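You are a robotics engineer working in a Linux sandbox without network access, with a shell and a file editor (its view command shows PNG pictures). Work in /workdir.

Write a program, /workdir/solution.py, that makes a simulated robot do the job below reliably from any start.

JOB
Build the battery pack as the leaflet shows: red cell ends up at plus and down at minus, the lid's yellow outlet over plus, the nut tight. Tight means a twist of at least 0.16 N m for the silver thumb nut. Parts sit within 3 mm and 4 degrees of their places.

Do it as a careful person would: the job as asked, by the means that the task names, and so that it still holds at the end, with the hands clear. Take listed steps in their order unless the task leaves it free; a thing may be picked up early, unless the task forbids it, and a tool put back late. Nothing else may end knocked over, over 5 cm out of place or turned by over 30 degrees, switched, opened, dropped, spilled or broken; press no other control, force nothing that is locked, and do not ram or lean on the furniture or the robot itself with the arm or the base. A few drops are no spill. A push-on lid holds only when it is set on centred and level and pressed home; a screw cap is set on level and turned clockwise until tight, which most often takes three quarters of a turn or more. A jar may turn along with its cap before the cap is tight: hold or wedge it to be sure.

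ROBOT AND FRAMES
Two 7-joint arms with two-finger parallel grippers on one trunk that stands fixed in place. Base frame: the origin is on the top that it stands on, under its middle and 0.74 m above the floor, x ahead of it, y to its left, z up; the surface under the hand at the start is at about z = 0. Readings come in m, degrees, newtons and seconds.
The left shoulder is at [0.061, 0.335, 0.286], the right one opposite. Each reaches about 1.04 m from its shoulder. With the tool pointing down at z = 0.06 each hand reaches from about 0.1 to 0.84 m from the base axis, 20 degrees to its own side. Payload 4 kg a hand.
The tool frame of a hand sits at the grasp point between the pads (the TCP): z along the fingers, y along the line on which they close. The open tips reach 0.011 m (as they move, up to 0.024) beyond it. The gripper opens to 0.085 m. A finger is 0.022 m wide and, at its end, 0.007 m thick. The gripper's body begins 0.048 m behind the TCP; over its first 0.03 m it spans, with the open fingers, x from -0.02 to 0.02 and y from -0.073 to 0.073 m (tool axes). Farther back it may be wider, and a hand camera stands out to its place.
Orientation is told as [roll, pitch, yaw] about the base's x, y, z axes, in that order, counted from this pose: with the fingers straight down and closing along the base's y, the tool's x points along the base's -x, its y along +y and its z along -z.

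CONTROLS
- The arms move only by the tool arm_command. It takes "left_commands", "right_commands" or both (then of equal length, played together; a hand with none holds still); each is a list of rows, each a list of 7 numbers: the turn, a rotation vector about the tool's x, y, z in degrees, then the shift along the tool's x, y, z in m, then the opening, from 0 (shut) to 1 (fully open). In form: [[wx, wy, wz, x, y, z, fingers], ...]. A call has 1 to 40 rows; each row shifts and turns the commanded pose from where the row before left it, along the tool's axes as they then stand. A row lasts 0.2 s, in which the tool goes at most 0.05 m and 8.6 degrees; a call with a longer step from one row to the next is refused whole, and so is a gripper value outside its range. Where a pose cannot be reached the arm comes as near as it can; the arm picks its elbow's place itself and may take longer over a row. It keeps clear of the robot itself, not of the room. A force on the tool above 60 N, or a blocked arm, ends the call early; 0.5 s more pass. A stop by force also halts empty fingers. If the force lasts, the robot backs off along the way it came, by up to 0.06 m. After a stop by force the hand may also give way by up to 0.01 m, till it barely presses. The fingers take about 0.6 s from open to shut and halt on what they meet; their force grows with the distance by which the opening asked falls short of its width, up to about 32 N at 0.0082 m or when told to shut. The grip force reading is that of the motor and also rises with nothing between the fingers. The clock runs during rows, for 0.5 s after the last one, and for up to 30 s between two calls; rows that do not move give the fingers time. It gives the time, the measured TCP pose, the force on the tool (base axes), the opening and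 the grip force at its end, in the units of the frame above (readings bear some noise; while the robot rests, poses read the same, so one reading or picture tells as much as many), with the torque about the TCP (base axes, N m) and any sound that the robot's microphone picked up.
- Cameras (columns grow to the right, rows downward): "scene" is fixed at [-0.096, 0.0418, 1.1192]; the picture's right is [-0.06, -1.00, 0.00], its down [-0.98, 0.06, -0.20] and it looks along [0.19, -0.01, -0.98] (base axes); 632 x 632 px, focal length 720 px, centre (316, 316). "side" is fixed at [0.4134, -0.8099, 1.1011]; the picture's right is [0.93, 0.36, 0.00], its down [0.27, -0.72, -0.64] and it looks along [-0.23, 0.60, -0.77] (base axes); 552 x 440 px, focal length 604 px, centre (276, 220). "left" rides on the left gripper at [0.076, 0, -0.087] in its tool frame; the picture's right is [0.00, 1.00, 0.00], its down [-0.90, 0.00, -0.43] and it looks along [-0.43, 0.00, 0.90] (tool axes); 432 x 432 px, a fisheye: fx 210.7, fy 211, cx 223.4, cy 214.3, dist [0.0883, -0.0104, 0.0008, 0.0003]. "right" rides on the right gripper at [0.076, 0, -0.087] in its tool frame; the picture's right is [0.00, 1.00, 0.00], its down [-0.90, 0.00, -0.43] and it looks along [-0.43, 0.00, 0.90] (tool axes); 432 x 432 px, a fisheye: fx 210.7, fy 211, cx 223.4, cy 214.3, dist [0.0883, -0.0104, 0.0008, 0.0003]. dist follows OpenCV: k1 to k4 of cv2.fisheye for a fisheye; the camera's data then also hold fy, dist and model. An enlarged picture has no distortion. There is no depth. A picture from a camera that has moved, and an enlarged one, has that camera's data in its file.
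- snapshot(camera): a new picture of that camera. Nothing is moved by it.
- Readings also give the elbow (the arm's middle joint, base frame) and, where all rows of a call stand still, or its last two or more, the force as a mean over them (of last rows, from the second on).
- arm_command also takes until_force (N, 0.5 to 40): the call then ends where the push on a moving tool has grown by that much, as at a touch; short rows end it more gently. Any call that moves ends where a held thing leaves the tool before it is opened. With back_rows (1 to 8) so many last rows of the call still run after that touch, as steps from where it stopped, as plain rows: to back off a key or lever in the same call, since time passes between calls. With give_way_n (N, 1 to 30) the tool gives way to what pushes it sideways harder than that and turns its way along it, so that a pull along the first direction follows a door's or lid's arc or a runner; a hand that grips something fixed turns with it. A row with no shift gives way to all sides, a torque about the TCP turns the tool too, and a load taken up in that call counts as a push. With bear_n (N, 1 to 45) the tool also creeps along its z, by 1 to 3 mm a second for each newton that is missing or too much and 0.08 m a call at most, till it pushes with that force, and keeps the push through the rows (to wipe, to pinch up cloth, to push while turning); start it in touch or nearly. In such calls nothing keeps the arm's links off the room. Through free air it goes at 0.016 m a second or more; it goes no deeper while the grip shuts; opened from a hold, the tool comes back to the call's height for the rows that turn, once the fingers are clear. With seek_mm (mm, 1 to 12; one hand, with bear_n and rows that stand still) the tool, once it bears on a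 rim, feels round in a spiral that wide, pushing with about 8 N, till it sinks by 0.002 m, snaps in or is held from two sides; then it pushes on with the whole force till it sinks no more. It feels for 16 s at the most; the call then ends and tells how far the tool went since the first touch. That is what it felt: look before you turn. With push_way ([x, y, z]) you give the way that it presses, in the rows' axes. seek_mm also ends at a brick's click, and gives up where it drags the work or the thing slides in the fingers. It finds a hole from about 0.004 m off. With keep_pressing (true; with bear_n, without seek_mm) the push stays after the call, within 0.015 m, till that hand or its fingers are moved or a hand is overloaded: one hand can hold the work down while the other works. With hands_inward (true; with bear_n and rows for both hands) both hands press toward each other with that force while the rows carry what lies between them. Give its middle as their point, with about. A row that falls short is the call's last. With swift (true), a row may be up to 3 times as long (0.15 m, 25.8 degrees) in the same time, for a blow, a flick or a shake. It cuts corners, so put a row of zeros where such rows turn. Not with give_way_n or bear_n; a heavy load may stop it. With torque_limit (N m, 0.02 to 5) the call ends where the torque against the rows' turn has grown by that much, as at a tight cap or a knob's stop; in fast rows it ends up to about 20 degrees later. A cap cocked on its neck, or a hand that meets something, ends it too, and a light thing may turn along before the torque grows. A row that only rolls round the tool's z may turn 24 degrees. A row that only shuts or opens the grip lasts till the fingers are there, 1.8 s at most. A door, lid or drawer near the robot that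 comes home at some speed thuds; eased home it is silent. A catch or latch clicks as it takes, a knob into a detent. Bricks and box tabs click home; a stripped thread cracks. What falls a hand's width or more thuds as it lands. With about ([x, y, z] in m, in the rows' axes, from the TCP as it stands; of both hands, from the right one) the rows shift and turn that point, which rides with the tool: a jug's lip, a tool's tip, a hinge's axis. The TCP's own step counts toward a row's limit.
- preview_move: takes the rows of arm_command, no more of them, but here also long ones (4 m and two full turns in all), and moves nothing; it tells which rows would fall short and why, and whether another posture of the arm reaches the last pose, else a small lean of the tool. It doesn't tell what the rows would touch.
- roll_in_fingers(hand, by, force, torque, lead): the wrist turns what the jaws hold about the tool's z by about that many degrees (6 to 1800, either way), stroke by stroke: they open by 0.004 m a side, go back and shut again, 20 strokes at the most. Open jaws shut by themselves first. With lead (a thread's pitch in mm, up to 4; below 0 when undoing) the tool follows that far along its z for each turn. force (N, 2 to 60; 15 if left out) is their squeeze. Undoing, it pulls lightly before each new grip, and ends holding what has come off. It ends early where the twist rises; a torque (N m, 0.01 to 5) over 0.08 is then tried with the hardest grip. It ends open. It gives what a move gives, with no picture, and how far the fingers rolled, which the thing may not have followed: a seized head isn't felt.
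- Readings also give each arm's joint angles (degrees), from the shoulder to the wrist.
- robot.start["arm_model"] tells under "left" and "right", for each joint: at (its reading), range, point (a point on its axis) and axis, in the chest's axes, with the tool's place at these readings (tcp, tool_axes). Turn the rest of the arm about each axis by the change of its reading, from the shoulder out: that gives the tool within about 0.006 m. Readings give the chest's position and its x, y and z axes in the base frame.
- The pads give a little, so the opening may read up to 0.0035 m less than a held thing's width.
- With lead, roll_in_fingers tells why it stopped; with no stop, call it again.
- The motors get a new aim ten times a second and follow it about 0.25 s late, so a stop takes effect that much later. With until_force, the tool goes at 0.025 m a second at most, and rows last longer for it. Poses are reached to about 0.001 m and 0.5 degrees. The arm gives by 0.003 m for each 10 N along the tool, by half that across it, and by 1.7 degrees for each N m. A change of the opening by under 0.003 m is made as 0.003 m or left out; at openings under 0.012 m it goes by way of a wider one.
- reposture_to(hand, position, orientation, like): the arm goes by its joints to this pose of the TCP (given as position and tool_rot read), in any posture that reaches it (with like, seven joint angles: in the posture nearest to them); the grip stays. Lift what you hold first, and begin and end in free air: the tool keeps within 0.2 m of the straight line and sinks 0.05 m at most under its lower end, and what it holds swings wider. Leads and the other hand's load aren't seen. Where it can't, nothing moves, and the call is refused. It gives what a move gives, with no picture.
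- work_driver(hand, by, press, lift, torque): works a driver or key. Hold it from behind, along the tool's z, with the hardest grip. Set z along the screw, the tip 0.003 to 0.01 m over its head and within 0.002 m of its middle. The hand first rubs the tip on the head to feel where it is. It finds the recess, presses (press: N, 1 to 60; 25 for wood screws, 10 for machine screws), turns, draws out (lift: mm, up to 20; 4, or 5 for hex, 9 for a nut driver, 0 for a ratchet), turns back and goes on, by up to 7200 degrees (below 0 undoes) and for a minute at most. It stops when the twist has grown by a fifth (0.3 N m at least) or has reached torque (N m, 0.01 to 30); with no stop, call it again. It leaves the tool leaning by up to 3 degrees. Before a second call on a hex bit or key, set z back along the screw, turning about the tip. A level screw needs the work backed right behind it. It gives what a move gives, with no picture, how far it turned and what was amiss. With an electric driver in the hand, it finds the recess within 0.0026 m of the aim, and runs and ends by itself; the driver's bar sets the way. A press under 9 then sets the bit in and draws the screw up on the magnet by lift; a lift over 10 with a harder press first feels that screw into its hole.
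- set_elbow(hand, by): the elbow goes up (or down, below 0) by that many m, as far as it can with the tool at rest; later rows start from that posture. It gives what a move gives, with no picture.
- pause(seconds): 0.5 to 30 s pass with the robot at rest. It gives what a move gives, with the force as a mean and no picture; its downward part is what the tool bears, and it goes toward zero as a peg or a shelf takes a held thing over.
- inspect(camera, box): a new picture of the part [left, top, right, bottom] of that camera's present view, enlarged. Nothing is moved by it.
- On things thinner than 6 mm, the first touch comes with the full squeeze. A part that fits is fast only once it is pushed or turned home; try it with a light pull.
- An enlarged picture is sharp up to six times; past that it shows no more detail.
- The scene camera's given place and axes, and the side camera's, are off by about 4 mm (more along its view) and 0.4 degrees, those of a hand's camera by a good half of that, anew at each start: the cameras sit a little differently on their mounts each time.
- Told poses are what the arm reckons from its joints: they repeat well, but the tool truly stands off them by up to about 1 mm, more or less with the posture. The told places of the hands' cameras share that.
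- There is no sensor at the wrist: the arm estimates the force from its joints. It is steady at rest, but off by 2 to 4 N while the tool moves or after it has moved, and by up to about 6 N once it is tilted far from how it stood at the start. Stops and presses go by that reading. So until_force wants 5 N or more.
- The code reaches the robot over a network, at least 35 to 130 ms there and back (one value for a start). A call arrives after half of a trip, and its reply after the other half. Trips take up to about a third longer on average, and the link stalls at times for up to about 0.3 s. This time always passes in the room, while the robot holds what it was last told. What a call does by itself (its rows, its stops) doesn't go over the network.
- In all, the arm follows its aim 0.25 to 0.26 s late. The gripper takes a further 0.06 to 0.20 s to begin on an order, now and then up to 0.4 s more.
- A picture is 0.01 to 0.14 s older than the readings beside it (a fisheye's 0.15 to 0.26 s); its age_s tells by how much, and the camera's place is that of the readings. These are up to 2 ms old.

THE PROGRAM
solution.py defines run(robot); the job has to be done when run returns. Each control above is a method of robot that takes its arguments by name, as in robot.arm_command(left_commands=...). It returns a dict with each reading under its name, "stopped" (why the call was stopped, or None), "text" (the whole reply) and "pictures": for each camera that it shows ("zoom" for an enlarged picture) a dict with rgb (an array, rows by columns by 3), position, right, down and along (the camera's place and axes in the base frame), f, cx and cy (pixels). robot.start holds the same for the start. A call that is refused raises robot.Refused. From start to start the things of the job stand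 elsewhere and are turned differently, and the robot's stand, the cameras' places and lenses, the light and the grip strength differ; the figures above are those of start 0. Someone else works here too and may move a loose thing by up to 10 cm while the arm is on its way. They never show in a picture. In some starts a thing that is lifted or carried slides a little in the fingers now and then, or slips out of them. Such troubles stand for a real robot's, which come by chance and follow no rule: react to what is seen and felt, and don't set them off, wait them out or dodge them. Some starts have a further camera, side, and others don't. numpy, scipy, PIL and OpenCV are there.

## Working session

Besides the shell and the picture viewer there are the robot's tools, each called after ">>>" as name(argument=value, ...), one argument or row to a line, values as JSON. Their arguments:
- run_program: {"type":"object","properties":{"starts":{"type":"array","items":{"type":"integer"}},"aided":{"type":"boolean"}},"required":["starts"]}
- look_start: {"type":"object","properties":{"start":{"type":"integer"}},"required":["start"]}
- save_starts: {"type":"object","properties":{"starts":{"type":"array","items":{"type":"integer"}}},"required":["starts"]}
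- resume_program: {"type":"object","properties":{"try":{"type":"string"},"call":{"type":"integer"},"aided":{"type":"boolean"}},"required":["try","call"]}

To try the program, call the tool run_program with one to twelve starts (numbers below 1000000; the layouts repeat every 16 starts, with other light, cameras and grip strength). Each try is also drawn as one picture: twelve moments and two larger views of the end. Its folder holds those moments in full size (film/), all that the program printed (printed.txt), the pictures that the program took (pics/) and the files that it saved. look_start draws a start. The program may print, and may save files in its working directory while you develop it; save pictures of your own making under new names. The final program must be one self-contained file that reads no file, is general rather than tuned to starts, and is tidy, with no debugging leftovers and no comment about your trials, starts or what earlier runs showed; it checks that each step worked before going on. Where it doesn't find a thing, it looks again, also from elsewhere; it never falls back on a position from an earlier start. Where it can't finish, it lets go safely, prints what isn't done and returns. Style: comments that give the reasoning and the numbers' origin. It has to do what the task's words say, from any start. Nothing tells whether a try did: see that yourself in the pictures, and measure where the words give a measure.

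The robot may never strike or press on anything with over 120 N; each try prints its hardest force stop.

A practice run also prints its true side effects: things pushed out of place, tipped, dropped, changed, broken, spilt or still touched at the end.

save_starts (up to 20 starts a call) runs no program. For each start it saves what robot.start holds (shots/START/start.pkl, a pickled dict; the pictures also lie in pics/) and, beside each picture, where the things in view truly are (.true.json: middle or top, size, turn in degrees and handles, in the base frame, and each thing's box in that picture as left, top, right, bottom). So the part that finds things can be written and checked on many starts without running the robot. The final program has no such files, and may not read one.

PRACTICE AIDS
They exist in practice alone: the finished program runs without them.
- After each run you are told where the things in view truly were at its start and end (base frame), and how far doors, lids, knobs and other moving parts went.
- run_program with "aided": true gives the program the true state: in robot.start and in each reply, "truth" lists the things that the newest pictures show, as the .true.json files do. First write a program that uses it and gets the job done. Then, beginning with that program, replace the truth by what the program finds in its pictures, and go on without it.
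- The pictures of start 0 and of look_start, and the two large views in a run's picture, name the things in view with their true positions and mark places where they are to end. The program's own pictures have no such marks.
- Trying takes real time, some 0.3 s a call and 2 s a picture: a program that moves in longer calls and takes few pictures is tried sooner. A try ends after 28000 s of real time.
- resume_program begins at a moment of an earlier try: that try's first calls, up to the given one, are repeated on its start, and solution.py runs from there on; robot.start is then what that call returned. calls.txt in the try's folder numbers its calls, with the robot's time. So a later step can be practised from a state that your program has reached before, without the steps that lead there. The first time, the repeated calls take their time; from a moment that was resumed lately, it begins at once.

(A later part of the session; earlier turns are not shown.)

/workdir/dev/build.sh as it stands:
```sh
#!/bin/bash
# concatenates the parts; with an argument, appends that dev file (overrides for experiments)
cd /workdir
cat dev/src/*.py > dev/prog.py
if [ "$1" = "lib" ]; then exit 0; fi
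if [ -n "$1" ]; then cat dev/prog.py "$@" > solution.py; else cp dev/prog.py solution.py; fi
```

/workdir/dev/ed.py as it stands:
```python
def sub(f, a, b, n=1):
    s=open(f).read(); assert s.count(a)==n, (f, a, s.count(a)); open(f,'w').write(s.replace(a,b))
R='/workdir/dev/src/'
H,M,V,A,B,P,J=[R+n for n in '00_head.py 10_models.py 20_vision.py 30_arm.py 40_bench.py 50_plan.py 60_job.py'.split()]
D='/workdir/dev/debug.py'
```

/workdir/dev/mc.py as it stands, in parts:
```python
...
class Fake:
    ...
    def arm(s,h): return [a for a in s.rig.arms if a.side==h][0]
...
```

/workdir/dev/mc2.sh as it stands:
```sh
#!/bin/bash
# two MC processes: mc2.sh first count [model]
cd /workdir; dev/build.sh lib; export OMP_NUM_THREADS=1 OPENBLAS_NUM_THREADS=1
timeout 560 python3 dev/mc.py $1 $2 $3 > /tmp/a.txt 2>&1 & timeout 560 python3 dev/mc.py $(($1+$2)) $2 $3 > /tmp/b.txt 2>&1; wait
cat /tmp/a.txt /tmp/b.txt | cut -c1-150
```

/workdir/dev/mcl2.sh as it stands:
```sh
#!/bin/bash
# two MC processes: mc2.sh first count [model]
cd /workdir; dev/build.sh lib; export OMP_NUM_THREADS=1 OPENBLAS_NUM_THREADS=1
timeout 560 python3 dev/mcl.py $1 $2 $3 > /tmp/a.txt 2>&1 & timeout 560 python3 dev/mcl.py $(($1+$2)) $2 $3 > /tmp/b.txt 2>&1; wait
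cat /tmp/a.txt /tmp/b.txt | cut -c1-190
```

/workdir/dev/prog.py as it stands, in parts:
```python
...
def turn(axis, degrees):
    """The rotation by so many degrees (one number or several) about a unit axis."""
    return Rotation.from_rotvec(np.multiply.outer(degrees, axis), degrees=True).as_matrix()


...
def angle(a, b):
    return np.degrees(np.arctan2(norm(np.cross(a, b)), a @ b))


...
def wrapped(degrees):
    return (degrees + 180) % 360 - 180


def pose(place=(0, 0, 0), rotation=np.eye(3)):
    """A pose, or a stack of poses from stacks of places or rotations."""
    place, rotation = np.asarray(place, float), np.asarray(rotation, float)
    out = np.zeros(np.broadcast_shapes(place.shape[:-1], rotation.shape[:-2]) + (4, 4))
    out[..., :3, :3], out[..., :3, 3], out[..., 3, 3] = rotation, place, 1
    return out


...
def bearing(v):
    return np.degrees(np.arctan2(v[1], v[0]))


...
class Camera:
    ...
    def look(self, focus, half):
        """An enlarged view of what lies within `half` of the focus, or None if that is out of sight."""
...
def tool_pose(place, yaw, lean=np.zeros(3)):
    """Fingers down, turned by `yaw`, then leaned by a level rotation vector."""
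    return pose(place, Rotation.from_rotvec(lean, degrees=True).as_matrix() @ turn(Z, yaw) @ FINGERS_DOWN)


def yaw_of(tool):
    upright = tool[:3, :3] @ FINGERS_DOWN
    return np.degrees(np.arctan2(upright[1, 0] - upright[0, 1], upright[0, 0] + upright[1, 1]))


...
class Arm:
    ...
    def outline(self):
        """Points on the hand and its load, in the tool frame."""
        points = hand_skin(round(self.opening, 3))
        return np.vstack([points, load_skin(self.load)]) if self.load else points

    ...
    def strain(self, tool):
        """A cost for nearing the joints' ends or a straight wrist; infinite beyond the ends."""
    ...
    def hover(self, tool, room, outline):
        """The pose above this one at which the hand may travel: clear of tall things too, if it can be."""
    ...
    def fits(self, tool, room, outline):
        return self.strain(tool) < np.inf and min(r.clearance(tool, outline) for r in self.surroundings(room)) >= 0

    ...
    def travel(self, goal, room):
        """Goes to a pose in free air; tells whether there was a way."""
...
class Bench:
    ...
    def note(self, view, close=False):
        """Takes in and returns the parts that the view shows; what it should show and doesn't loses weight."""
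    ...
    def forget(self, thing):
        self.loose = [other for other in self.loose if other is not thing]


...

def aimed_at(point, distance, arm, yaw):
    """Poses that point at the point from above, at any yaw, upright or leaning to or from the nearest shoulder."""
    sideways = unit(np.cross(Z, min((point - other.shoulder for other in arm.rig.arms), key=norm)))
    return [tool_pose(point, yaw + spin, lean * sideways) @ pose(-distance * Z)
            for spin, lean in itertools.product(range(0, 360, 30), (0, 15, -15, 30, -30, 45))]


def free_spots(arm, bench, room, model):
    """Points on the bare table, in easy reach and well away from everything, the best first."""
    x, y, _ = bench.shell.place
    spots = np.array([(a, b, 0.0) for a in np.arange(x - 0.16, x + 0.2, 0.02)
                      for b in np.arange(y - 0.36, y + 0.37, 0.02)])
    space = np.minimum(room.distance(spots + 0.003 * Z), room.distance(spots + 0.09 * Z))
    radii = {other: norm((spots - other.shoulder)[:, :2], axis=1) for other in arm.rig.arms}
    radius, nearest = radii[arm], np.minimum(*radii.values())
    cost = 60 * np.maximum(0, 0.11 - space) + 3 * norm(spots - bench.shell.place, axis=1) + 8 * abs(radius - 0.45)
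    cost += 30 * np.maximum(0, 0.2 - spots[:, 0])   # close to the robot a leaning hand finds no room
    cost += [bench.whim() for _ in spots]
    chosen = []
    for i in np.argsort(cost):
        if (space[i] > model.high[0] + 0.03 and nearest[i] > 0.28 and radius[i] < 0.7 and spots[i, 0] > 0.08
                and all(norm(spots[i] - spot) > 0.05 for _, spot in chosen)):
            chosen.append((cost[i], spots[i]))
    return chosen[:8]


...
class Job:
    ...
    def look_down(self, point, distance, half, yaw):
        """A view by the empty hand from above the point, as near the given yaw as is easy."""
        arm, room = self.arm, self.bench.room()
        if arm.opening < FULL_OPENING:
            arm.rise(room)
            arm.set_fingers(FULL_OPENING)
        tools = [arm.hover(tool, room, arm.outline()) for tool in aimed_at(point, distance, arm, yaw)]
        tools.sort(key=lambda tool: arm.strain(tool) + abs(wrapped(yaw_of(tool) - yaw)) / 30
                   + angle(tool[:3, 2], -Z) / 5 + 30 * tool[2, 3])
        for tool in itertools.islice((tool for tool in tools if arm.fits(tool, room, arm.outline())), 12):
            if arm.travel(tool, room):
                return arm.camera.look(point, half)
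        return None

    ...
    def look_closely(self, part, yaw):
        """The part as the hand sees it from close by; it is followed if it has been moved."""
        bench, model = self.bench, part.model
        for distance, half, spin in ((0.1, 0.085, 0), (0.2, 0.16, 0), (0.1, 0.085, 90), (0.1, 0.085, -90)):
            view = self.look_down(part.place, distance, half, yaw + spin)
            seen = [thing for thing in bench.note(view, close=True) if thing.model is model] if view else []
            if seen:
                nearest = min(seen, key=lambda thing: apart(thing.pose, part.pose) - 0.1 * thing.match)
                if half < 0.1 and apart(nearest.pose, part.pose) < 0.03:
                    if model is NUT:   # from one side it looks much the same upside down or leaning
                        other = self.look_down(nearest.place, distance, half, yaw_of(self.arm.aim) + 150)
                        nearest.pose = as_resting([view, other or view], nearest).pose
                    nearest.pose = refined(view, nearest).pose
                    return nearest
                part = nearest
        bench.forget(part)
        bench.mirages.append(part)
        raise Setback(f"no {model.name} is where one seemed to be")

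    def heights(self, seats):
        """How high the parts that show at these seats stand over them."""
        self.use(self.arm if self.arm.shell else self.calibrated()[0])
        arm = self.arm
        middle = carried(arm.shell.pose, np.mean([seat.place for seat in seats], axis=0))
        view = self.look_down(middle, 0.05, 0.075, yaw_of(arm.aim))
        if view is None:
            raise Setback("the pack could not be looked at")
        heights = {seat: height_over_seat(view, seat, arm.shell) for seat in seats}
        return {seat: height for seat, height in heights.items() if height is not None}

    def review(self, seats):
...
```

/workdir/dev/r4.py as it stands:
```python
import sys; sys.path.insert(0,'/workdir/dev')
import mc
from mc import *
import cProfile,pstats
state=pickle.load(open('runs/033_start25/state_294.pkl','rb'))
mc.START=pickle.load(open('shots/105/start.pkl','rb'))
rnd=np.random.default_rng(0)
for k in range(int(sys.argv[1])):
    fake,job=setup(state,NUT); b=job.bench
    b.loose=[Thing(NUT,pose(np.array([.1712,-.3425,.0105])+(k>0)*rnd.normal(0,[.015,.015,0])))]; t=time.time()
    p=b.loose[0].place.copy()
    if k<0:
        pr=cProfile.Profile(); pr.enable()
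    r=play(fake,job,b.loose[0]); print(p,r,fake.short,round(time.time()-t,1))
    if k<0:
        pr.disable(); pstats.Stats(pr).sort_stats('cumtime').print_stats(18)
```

```bash
cd /workdir; python3 - <<'E'
import sys; sys.path.insert(0,'dev')
from ed import *
s=open(P).read(); a=s.index("def aimed_at"); b=s.index("def free_spots")
s=s[:a]+'''def aimed_at(point, distance, arm, yaw):
    """Poses of the hand that point at the point from above, at any yaw, upright or leaning any way."""
    axes = turn(Z, bearing(point - arm.shoulder) + np.arange(0, 360, 45)) @ Y
    leans = [np.zeros(3)] + [degrees * axis for degrees in (15, 30, 45) for axis in axes]
    return [tool_pose(point, yaw + spin, lean) @ pose(-distance * Z) for spin in range(0, 360, 30) for lean in leans]


'''+s[b:]
open(P,'w').write(s)
s=open(J).read(); a=s.index("        tools = [arm.hover(tool, room, arm.outline()) for tool in aimed_at"); b=s.index("            if arm.travel(tool, room):\n                return arm.camera.look(point, half)")
s=s[:a]+'''
        def cost(tool):
            return (arm.strain(tool) + abs(wrapped(yaw_of(tool) - yaw)) / 30
                    + angle(tool[:3, 2], -Z) / 5 + 30 * tool[2, 3])

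        tools = (arm.hover(tool, room, arm.outline()) for tool in sorted(aimed_at(point, distance, arm, yaw), key=cost))
        tools = itertools.islice((tool for tool in tools if arm.fits(tool, room, arm.outline())), 48)
        for tool in sorted(tools, key=cost)[:12]:
'''+s[b:]
open(J,'w').write(s)
sub(J,'''            seen = [thing for thing in bench.note(view, close=True) if thing.model is model] if view else []
            if seen:
''','''            if view is None:
                continue
            has_looked, seen = True, [thing for thing in bench.note(view, close=True) if thing.model is model]
            if seen:
''')
sub(J,'''        bench, model = self.bench, part.model
        for distance, half, spin in''','''        bench, model, has_looked = self.bench, part.model, False
        for distance, half, spin in''')
sub(J,'''                part = nearest
        bench.forget(part)
''','''                part = nearest
        if not has_looked:   # the last look before the grip will have to do
            return part
        bench.forget(part)
''')
E
dev/build.sh lib; OMP_NUM_THREADS=1 python3 dev/r4.py 24 | cut -c1-220
```

```text
[ 0.171 -0.343  0.011] (True, 2, ['right left=1 yaw -120 lean 35 -> [ 370. -650.   10.] yaw 120 lean 35', 'right left=0 yaw 138 lean 0 -> [ 250. -430.  103.] yaw -150 lean 0']) 0 11.6
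[ 0.173 -0.351  0.011] (True, 2, ['left left=1 yaw 180 lean 12 -> [390. -70.  10.] yaw 120 lean 12', 'right left=0 yaw -135 lean 0 -> [ 250. -430.  103.] yaw -150 lean 0']) 0 11.9
[ 0.191 -0.328  0.011] (True, 2, ['right left=1 yaw -135 lean 35 -> [ 370. -650.   10.] yaw 120 lean 35', 'right left=0 yaw 132 lean 0 -> [ 250. -430.  103.] yaw -150 lean 0']) 0 9.9
[ 0.152 -0.352  0.011] (True, 3, ['drag [13. 48.  0.]', 'SETBACK the nut could not be taken where it lay', 'right left=1 yaw -165 lean 35 -> [ 370. -650.   10.] yaw 120 lean 35', 'right left=0 yaw 81 lean 0 -> [ 250. -43
[ 0.136 -0.346  0.011] (True, 2, ['right left=1 yaw 180 lean 35 -> [ 370. -650.   10.] yaw 120 lean 35', 'right left=0 yaw 135 lean 0 -> [ 250. -430.  103.] yaw -150 lean 0']) 0 10.4
[ 0.16  -0.351  0.011] (True, 2, ['left left=1 yaw 180 lean 18 -> [390. -70.  10.] yaw 120 lean 18', 'right left=0 yaw -135 lean 0 -> [ 250. -430.  103.] yaw -150 lean 0']) 0 11.1
[ 0.177 -0.327  0.011] (True, 2, ['right left=1 yaw -135 lean 35 -> [ 370. -650.   10.] yaw 120 lean 35', 'right left=0 yaw 132 lean 0 -> [ 250. -430.  103.] yaw -150 lean 0']) 0 9.9
[ 0.192 -0.352  0.011] (True, 2, ['left left=1 yaw 180 lean 0 -> [390. -70.  10.] yaw 120 lean 0', 'right left=0 yaw -135 lean 0 -> [ 250. -430.  103.] yaw -150 lean 0']) 0 11.8
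[ 0.185 -0.341  0.011] (True, 2, ['right left=1 yaw -120 lean 35 -> [ 370. -650.   10.] yaw 120 lean 35', 'right left=0 yaw 138 lean 0 -> [ 250. -430.  103.] yaw -150 lean 0']) 0 10.4
[ 0.157 -0.349  0.011] (True, 2, ['right left=1 yaw -135 lean 35 -> [ 370. -650.   10.] yaw 120 lean 35', 'right left=0 yaw 132 lean 0 -> [ 250. -430.  103.] yaw -150 lean 0']) 0 10.2
[ 0.156 -0.346  0.011] (True, 2, ['right left=1 yaw -135 lean 35 -> [ 370. -650.   10.] yaw 120 lean 35', 'right left=0 yaw 132 lean 0 -> [ 250. -430.  103.] yaw -150 lean 0']) 0 10.0
[ 0.179 -0.339  0.011] (True, 2, ['right left=1 yaw -120 lean 35 -> [ 370. -650.   10.] yaw 120 lean 35', 'right left=0 yaw 138 lean 0 -> [ 250. -430.  103.] yaw -150 lean 0']) 0 10.0
[ 0.161 -0.344  0.011] (True, 2, ['right left=1 yaw -135 lean 35 -> [ 370. -650.   10.] yaw 120 lean 35', 'right left=0 yaw 132 lean 0 -> [ 250. -430.  103.] yaw -150 lean 0']) 0 10.0
[ 0.194 -0.361  0.011] (True, 2, ['left left=1 yaw 150 lean 0 -> [390. -70.  10.] yaw 120 lean 0', 'right left=0 yaw -135 lean 0 -> [ 250. -430.  103.] yaw -150 lean 0']) 0 12.3
[ 0.191 -0.331  0.011] (True, 2, ['right left=1 yaw -120 lean 35 -> [ 370. -650.   10.] yaw 120 lean 35', 'right left=0 yaw 138 lean 0 -> [ 250. -430.  103.] yaw -150 lean 0']) 0 10.5
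[ 0.166 -0.321  0.011] (True, 2, ['right left=1 yaw -150 lean 35 -> [ 370. -650.   10.] yaw 120 lean 35', 'right left=0 yaw 127 lean 0 -> [ 250. -430.  103.] yaw -150 lean 0']) 0 9.7
[ 0.198 -0.323  0.011] (True, 2, ['right left=1 yaw -135 lean 35 -> [ 370. -650.   10.] yaw 120 lean 35', 'right left=0 yaw 132 lean 0 -> [ 250. -430.  103.] yaw -150 lean 0']) 0 10.1
[ 0.153 -0.343  0.011] (True, 2, ['left left=1 yaw -165 lean 25 -> [390. -70.  10.] yaw 120 lean 25', 'right left=0 yaw -142 lean 0 -> [ 250. -430.  103.] yaw -150 lean 0']) 0 12.3
[ 0.152 -0.337  0.011] (True, 2, ['right left=1 yaw -150 lean 35 -> [ 370. -650.   10.] yaw 120 lean 35', 'right left=0 yaw 127 lean 0 -> [ 250. -430.  103.] yaw -150 lean 0']) 0 10.9
[ 0.182 -0.36   0.011] (True, 2, ['left left=1 yaw -165 lean 6 -> [390. -70.  10.] yaw 120 lean 6', 'right left=0 yaw -139 lean 0 -> [ 250. -430.  103.] yaw -150 lean 0']) 0 10.9
[ 0.165 -0.36   0.011] (True, 3, ['drag [13. 48.  0.]', 'SETBACK the nut could not be taken where it lay', 'right left=1 yaw -150 lean 25 -> [ 370. -650.   10.] yaw 120 lean 25', 'right left=0 yaw 86 lean 0 -> [ 250. -43
[ 0.164 -0.338  0.011] (True, 2, ['right left=1 yaw -135 lean 35 -> [ 370. -650.   10.] yaw 120 lean 35', 'right left=0 yaw 132 lean 0 -> [ 250. -430.  103.] yaw -150 lean 0']) 0 9.2
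[ 0.195 -0.323  0.011] (True, 2, ['right left=1 yaw -135 lean 35 -> [ 370. -650.   10.] yaw 120 lean 35', 'right left=0 yaw 132 lean 0 -> [ 250. -430.  103.] yaw -150 lean 0']) 0 9.2
[ 0.138 -0.342  0.011] (True, 3, ['drag [13. 48.  0.]', 'SETBACK the nut could not be taken where it lay', 'right left=1 yaw 180 lean 35 -> [ 370. -650.   10.] yaw 120 lean 35', 'right left=0 yaw 165 lean 0 -> [ 250. -43
```

```bash
cd /workdir; sed -i 's/^NEAR=.2/NEAR=.17/' dev/mcl.py; dev/mcl2.sh 100 70
```

```text
cell 20 failed 0 with setbacks 0 steps [ 0  0  0  0 15  3  2] mean time 9.4
spacer 6 failed 0 with setbacks 0 steps [0 5 1] mean time 1.0
nut 26 failed 0 with setbacks 0 steps [ 0  4 22] mean time 11.0
seed 182 shell [199.  20.] rack [279. 265.] nut [110.   2.] r331: ok in 2, short 0, 3.4s
      drag [13. 48.  0.] 1
      SETBACK the nut could not be taken where it lay 1
      right left=0 yaw -150 lean 0 -> [199.  20. 103.] yaw -30 lean 0 1
cell 24 failed 0 with setbacks 0 steps [ 0  0  0  0 17  6  1] mean time 10.6
spacer 9 failed 0 with setbacks 0 steps [0 8 1] mean time 1.2
nut 20 failed 0 with setbacks 1 steps [ 0  1 19] mean time 11.2
```

```bash
cd /workdir; dev/mc2.sh 1000 45
```

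```text
layouts [0, 1, 3, 4, 6, 7, 8, 9, 10, 11, 12, 14, 15]
cell 15 failed 0 with setbacks 0 steps [0 5 9 1] mean time 7.9
spacer 14 failed 0 with setbacks 0 steps [0 3 9 2] mean time 4.3
lid 5 failed 0 with setbacks 0 steps [0 2 1 2] mean time 5.9
nut 11 failed 0 with setbacks 0 steps [0 2 6 2 1] mean time 13.3
seed 1085 layout 9 nut at [ 194. -345.    6.] up [ 0.  0. -1.] b-71 gap 1: FAILED in 8, short 0, 10.2s
      drag [0. 0. 0.] 1
      SETBACK the nut could not be taken where it lay 1
      drag [0. 0. 0.] 1
      SETBACK the nut could not be taken where it lay 1
      drag [0. 0. 0.] 1
      SETBACK the nut could not be taken where it lay 1
      drag [0. 0. 0.] 1
      SETBACK the nut could not be taken where it lay 1
      drag [0. 0. 0.] 1
      SETBACK the nut could not be taken where it lay 1
      drag [-13.  48.   0.] 1
      SETBACK the nut could not be taken where it lay 1
      SETBACK no view 2
layouts [0, 1, 3, 4, 6, 7, 8, 9, 10, 11, 12, 14, 15]
cell 6 failed 0 with setbacks 0 steps [0 1 4 1] mean time 16.3
spacer 12 failed 0 with setbacks 0 steps [0 8 4] mean time 2.3
lid 7 failed 0 with setbacks 0 steps [0 2 4 1] mean time 5.4
nut 20 failed 1 with setbacks 1 steps [0 4 7 8 0 0 0 0 1] mean time 14.4
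```

```bash
cd /workdir; tail -150 runs/034_start114/calls.txt | awk '{printf "%s:%s:%s ", $1,$2,substr($4,1,7)} END{print ""}'; ls runs/034_start114/pics | tail -70 | tr '\n' ' '; cat dev/sheet.py
```

```text
350:617.4:repostu 351:620.0:repostu 352:622.5:repostu 353:624.0:arm_com 354:624.3:inspect 355:628.6:repostu 356:631.8:repostu 357:633.2:arm_com 358:633.3:inspect 359:641.8:repostu 360:643.2:arm_com 361:643.4:inspect 362:644.9:preview 363:645.0:preview 364:646.6:arm_com 365:649.4:repostu 366:652.1:repostu 367:653.6:arm_com 368:655.1:arm_com 369:656.5:arm_com 370:656.6:inspect 371:657.9:arm_com 372:659.5:arm_com 373:661.3:repostu 374:665.0:repostu 375:668.8:repostu 376:670.2:arm_com 377:670.3:inspect 378:674.6:repostu 379:678.8:repostu 380:680.2:arm_com 381:680.3:inspect 382:683.9:repostu 383:687.0:repostu 384:688.5:arm_com 385:688.6:inspect 386:690.6:arm_com 387:699.1:repostu 388:700.5:arm_com 389:701.7:arm_com 390:727.8:roll_in 391:728.8:arm_com 392:730.4:arm_com 393:732.4:repostu 394:733.8:arm_com 395:734.0:inspect 396:734.9:repostu 397:736.3:arm_com 398:736.4:inspect 399:739.3:repostu 400:742.1:repostu 401:743.5:arm_com 402:743.6:inspect 403:747.5:repostu 404:750.0:repostu 405:751.4:arm_com 406:751.6:inspect 407:760.1:repostu 408:761.5:arm_com 409:761.6:inspect 410:762.0:preview 411:762.1:preview 412:763.8:arm_com 413:764.8:arm_com 414:772.3:repostu 415:773.7:arm_com 416:777.2:arm_com 417:778.6:arm_com 418:778.7:inspect 419:780.5:arm_com 420:782.0:arm_com 421:784.0:arm_com 422:789.8:repostu 423:791.3:arm_com 424:791.4:inspect 425:792.7:repostu 426:794.1:arm_com 427:795.8:arm_com 428:800.2:arm_com 429:801.6:arm_com 430:802.6:arm_com 431:804.4:arm_com 432:807.1:repostu 433:808.5:arm_com 434:808.6:inspect 435:809.5:repostu 436:811.0:arm_com 437:811.0:inspect 438:812.7:arm_com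 439:820.5:repostu 440:822.0:arm_com 441:823.0:arm_com 442:894.2:roll_in 443:895.3:arm_com 444:897.1:arm_com 445:905.6:repostu 446:914.1:repostu 447:916.0:repostu 448:917.5:arm_com 449:917.6:inspect 450:918.5:repostu 451:920.0:arm_com 452:920.1:inspect 453:921.9:arm_com 454:926.3:repostu 455:927.9:arm_com 456:929.1:arm_com 457:999.4:roll_in 458:1000.4:arm_com 459:1002.0:arm_com 460:1010.5:repostu 461:1019.0:repostu 462:1020.9:repostu 463:1022.4:arm_com 464:1022.5:inspect 465:1023.5:repostu 466:1025.0:arm_com 467:1025.1:inspect 468:1027.0:arm_com 469:1031.2:repostu 470:1032.7:arm_com 471:1033.9:arm_com 472:1050.6:roll_in 473:1051.7:arm_com 474:1053.2:arm_com 475:1054.3:repostu 476:1055.8:arm_com 477:1055.9:inspect 478:1057.7:arm_com 479:1059.3:repostu 480:1060.7:arm_com 481:1062.0:arm_com 482:1068.7:roll_in 483:1069.9:arm_com 484:1071.3:arm_com 485:1078.9:roll_in 486:1080.2:arm_com 487:1081.5:arm_com 488:1089.2:roll_in 489:1090.4:arm_com 490:1091.8:arm_com 491:1104.6:roll_in 492:1105.6:arm_com 493:1107.4:arm_com 494:1109.5:repostu 495:1110.9:arm_com 496:1111.0:inspect 497:1115.0:repostu 498:1118.9:repostu 499:1120.3:arm_com 
325_zoom.json 325_zoom.png 335_zoom.json 335_zoom.png 338_zoom.json 338_zoom.png 344_zoom.json 344_zoom.png 348_zoom.json 348_zoom.png 351_zoom.json 351_zoom.png 360_zoom.json 360_zoom.png 363_zoom.json 363_zoom.png 375_zoom.json 375_zoom.png 381_zoom.json 381_zoom.png 387_zoom.json 387_zoom.png 392_zoom.json 392_zoom.png 395_zoom.json 395_zoom.png 400_zoom.json 400_zoom.png 404_zoom.json 404_zoom.png 408_zoom.json 408_zoom.png 417_zoom.json 417_zoom.png 424_zoom.json 424_zoom.png 429_zoom.json 429_zoom.png 433_zoom.json 433_zoom.png 444_zoom.json 444_zoom.png 447_zoom.json 447_zoom.png 451_zoom.json 451_zoom.png 455_zoom.json 455_zoom.png 458_zoom.json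 458_zoom.png 468_zoom.json 468_zoom.png 474_zoom.json 474_zoom.png 484_zoom.json 484_zoom.png 487_zoom.json 487_zoom.png 501_zoom.json 501_zoom.png 504_zoom.json 504_zoom.png 517_zoom.json 517_zoom.png 520_zoom.json 520_zoom.png 531_zoom.json 531_zoom.png 551_zoom.json 551_zoom.png import sys, cv2, numpy as np
def sheet(files, out, cols=4, size=None, labels=None):
    ims=[]
    for i,f in enumerate(files):
        im=cv2.imread(f) if isinstance(f,str) else f
        if size: im=cv2.resize(im,size,interpolation=cv2.INTER_AREA if size[0]<im.shape[1] else cv2.INTER_CUBIC)
        im=im.copy()
        if labels: cv2.putText(im,str(labels[i]),(5,18),cv2.FONT_HERSHEY_SIMPLEX,0.6,(0,255,255),2)
        ims.append(im)
    h=max(i.shape[0] for i in ims); w=max(i.shape[1] for i in ims)
    rows=(len(ims)+cols-1)//cols
    S=np.zeros((rows*h,cols*w,3),np.uint8)
    for k,im in enumerate(ims):
        r,c=divmod(k,cols); S[r*h:r*h+im.shape[0],c*w:c*w+im.shape[1]]=im
    cv2.imwrite(out,S)
```

View /workdir/runs/034_start114/film.png

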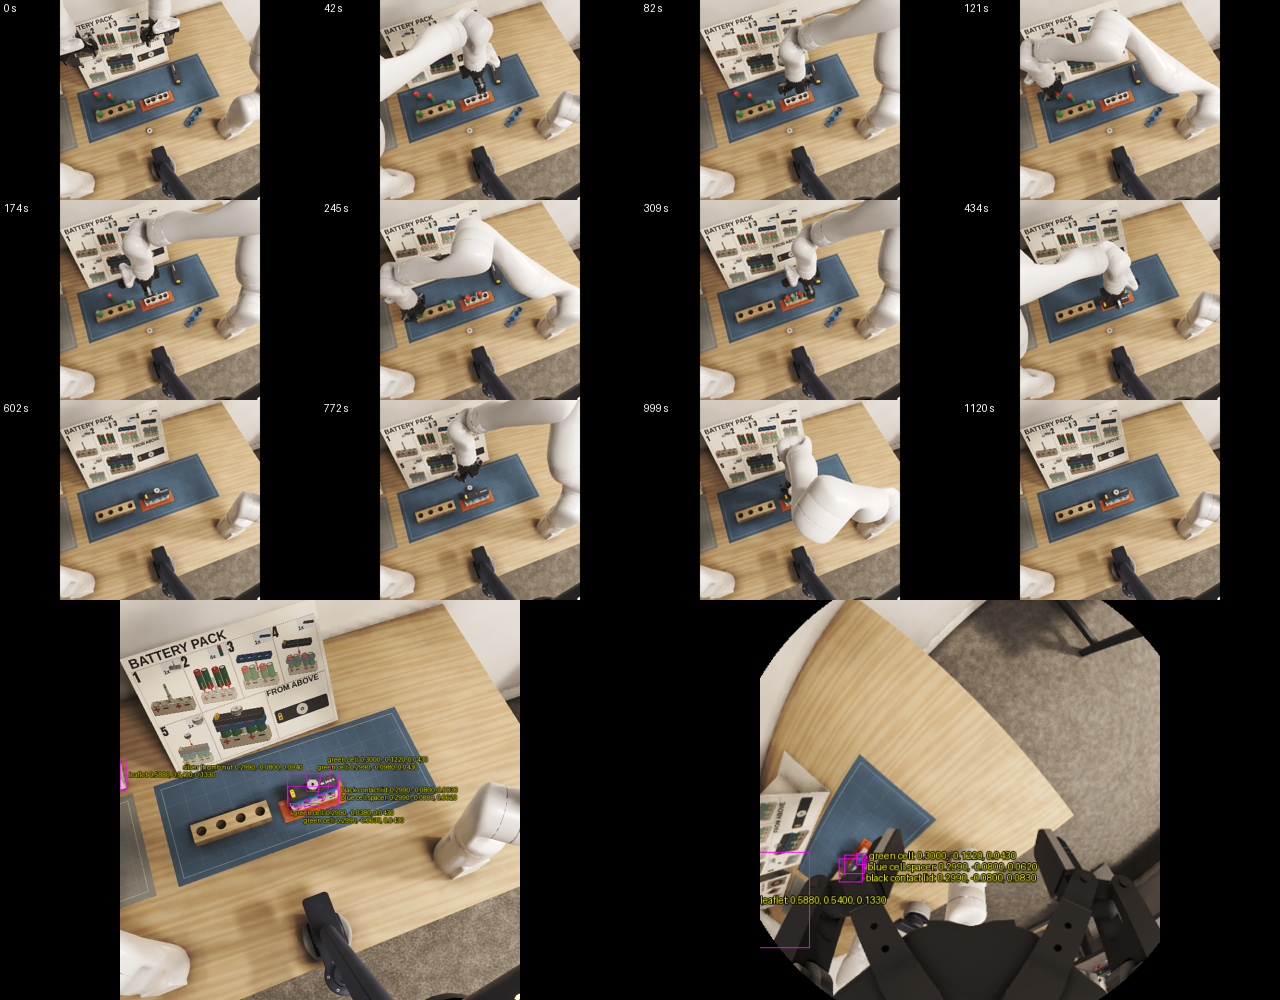

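```bash
cd /workdir; ls dev dev/src; wc -l dev/src/*; cat dev/build.sh; ls runs | tail -20
```

```text
dev:
__pycache__
build.sh
col.py
debug.py
ed.py
g3.py
geo.py
geo2.py
kin.py
mc.py
mc2.sh
mcd.py
mcl.py
mcl2.sh
n1.py
n2.py
n3.py
n4.py
notight.py
p1.py
p2.py
p3.py
pk.py
prog.py
q1.py
q2.py
q3.py
q4.py
r1.py
r2.py
r3.py
r4.py
r5.py
r6.py
res.py
s1.py
sheet.py
short.py
src
src_v1
src_v2
src_v3
src_v4
t1.py
t2.py
t3.py
t4.py
t5.py
t6.py
t7.py
u1.py
u2.py
vl.py
vs.py
x_base.py
x_drop.py
x_n1.py
x_n2.py
x_nut.py
x_rp.py
x_rp2.py
x_rp3.py
xlib.py

dev/src:
00_head.py
10_models.py
20_vision.py
30_arm.py
40_bench.py
50_plan.py
60_job.py
    86 dev/src/00_head.py
   232 dev/src/10_models.py
   421 dev/src/20_vision.py
   391 dev/src/30_arm.py
   123 dev/src/40_bench.py
   260 dev/src/50_plan.py
   509 dev/src/60_job.py
  2022 total
#!/bin/bash
# concatenates the parts; with an argument, appends that dev file (overrides for experiments)
cd /workdir
cat dev/src/*.py > dev/prog.py
if [ "$1" = "lib" ]; then exit 0; fi
if [ -n "$1" ]; then cat dev/prog.py "$@" > solution.py; else cp dev/prog.py solution.py; fi
030_start30
031_start30
032_start30
033_start22
033_start25
033_start35
033_start42
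034_start103
034_start104
034_start105
034_start106
034_start107
034_start108
034_start109
034_start110
034_start111
034_start112
034_start113
034_start114
036_start105
```

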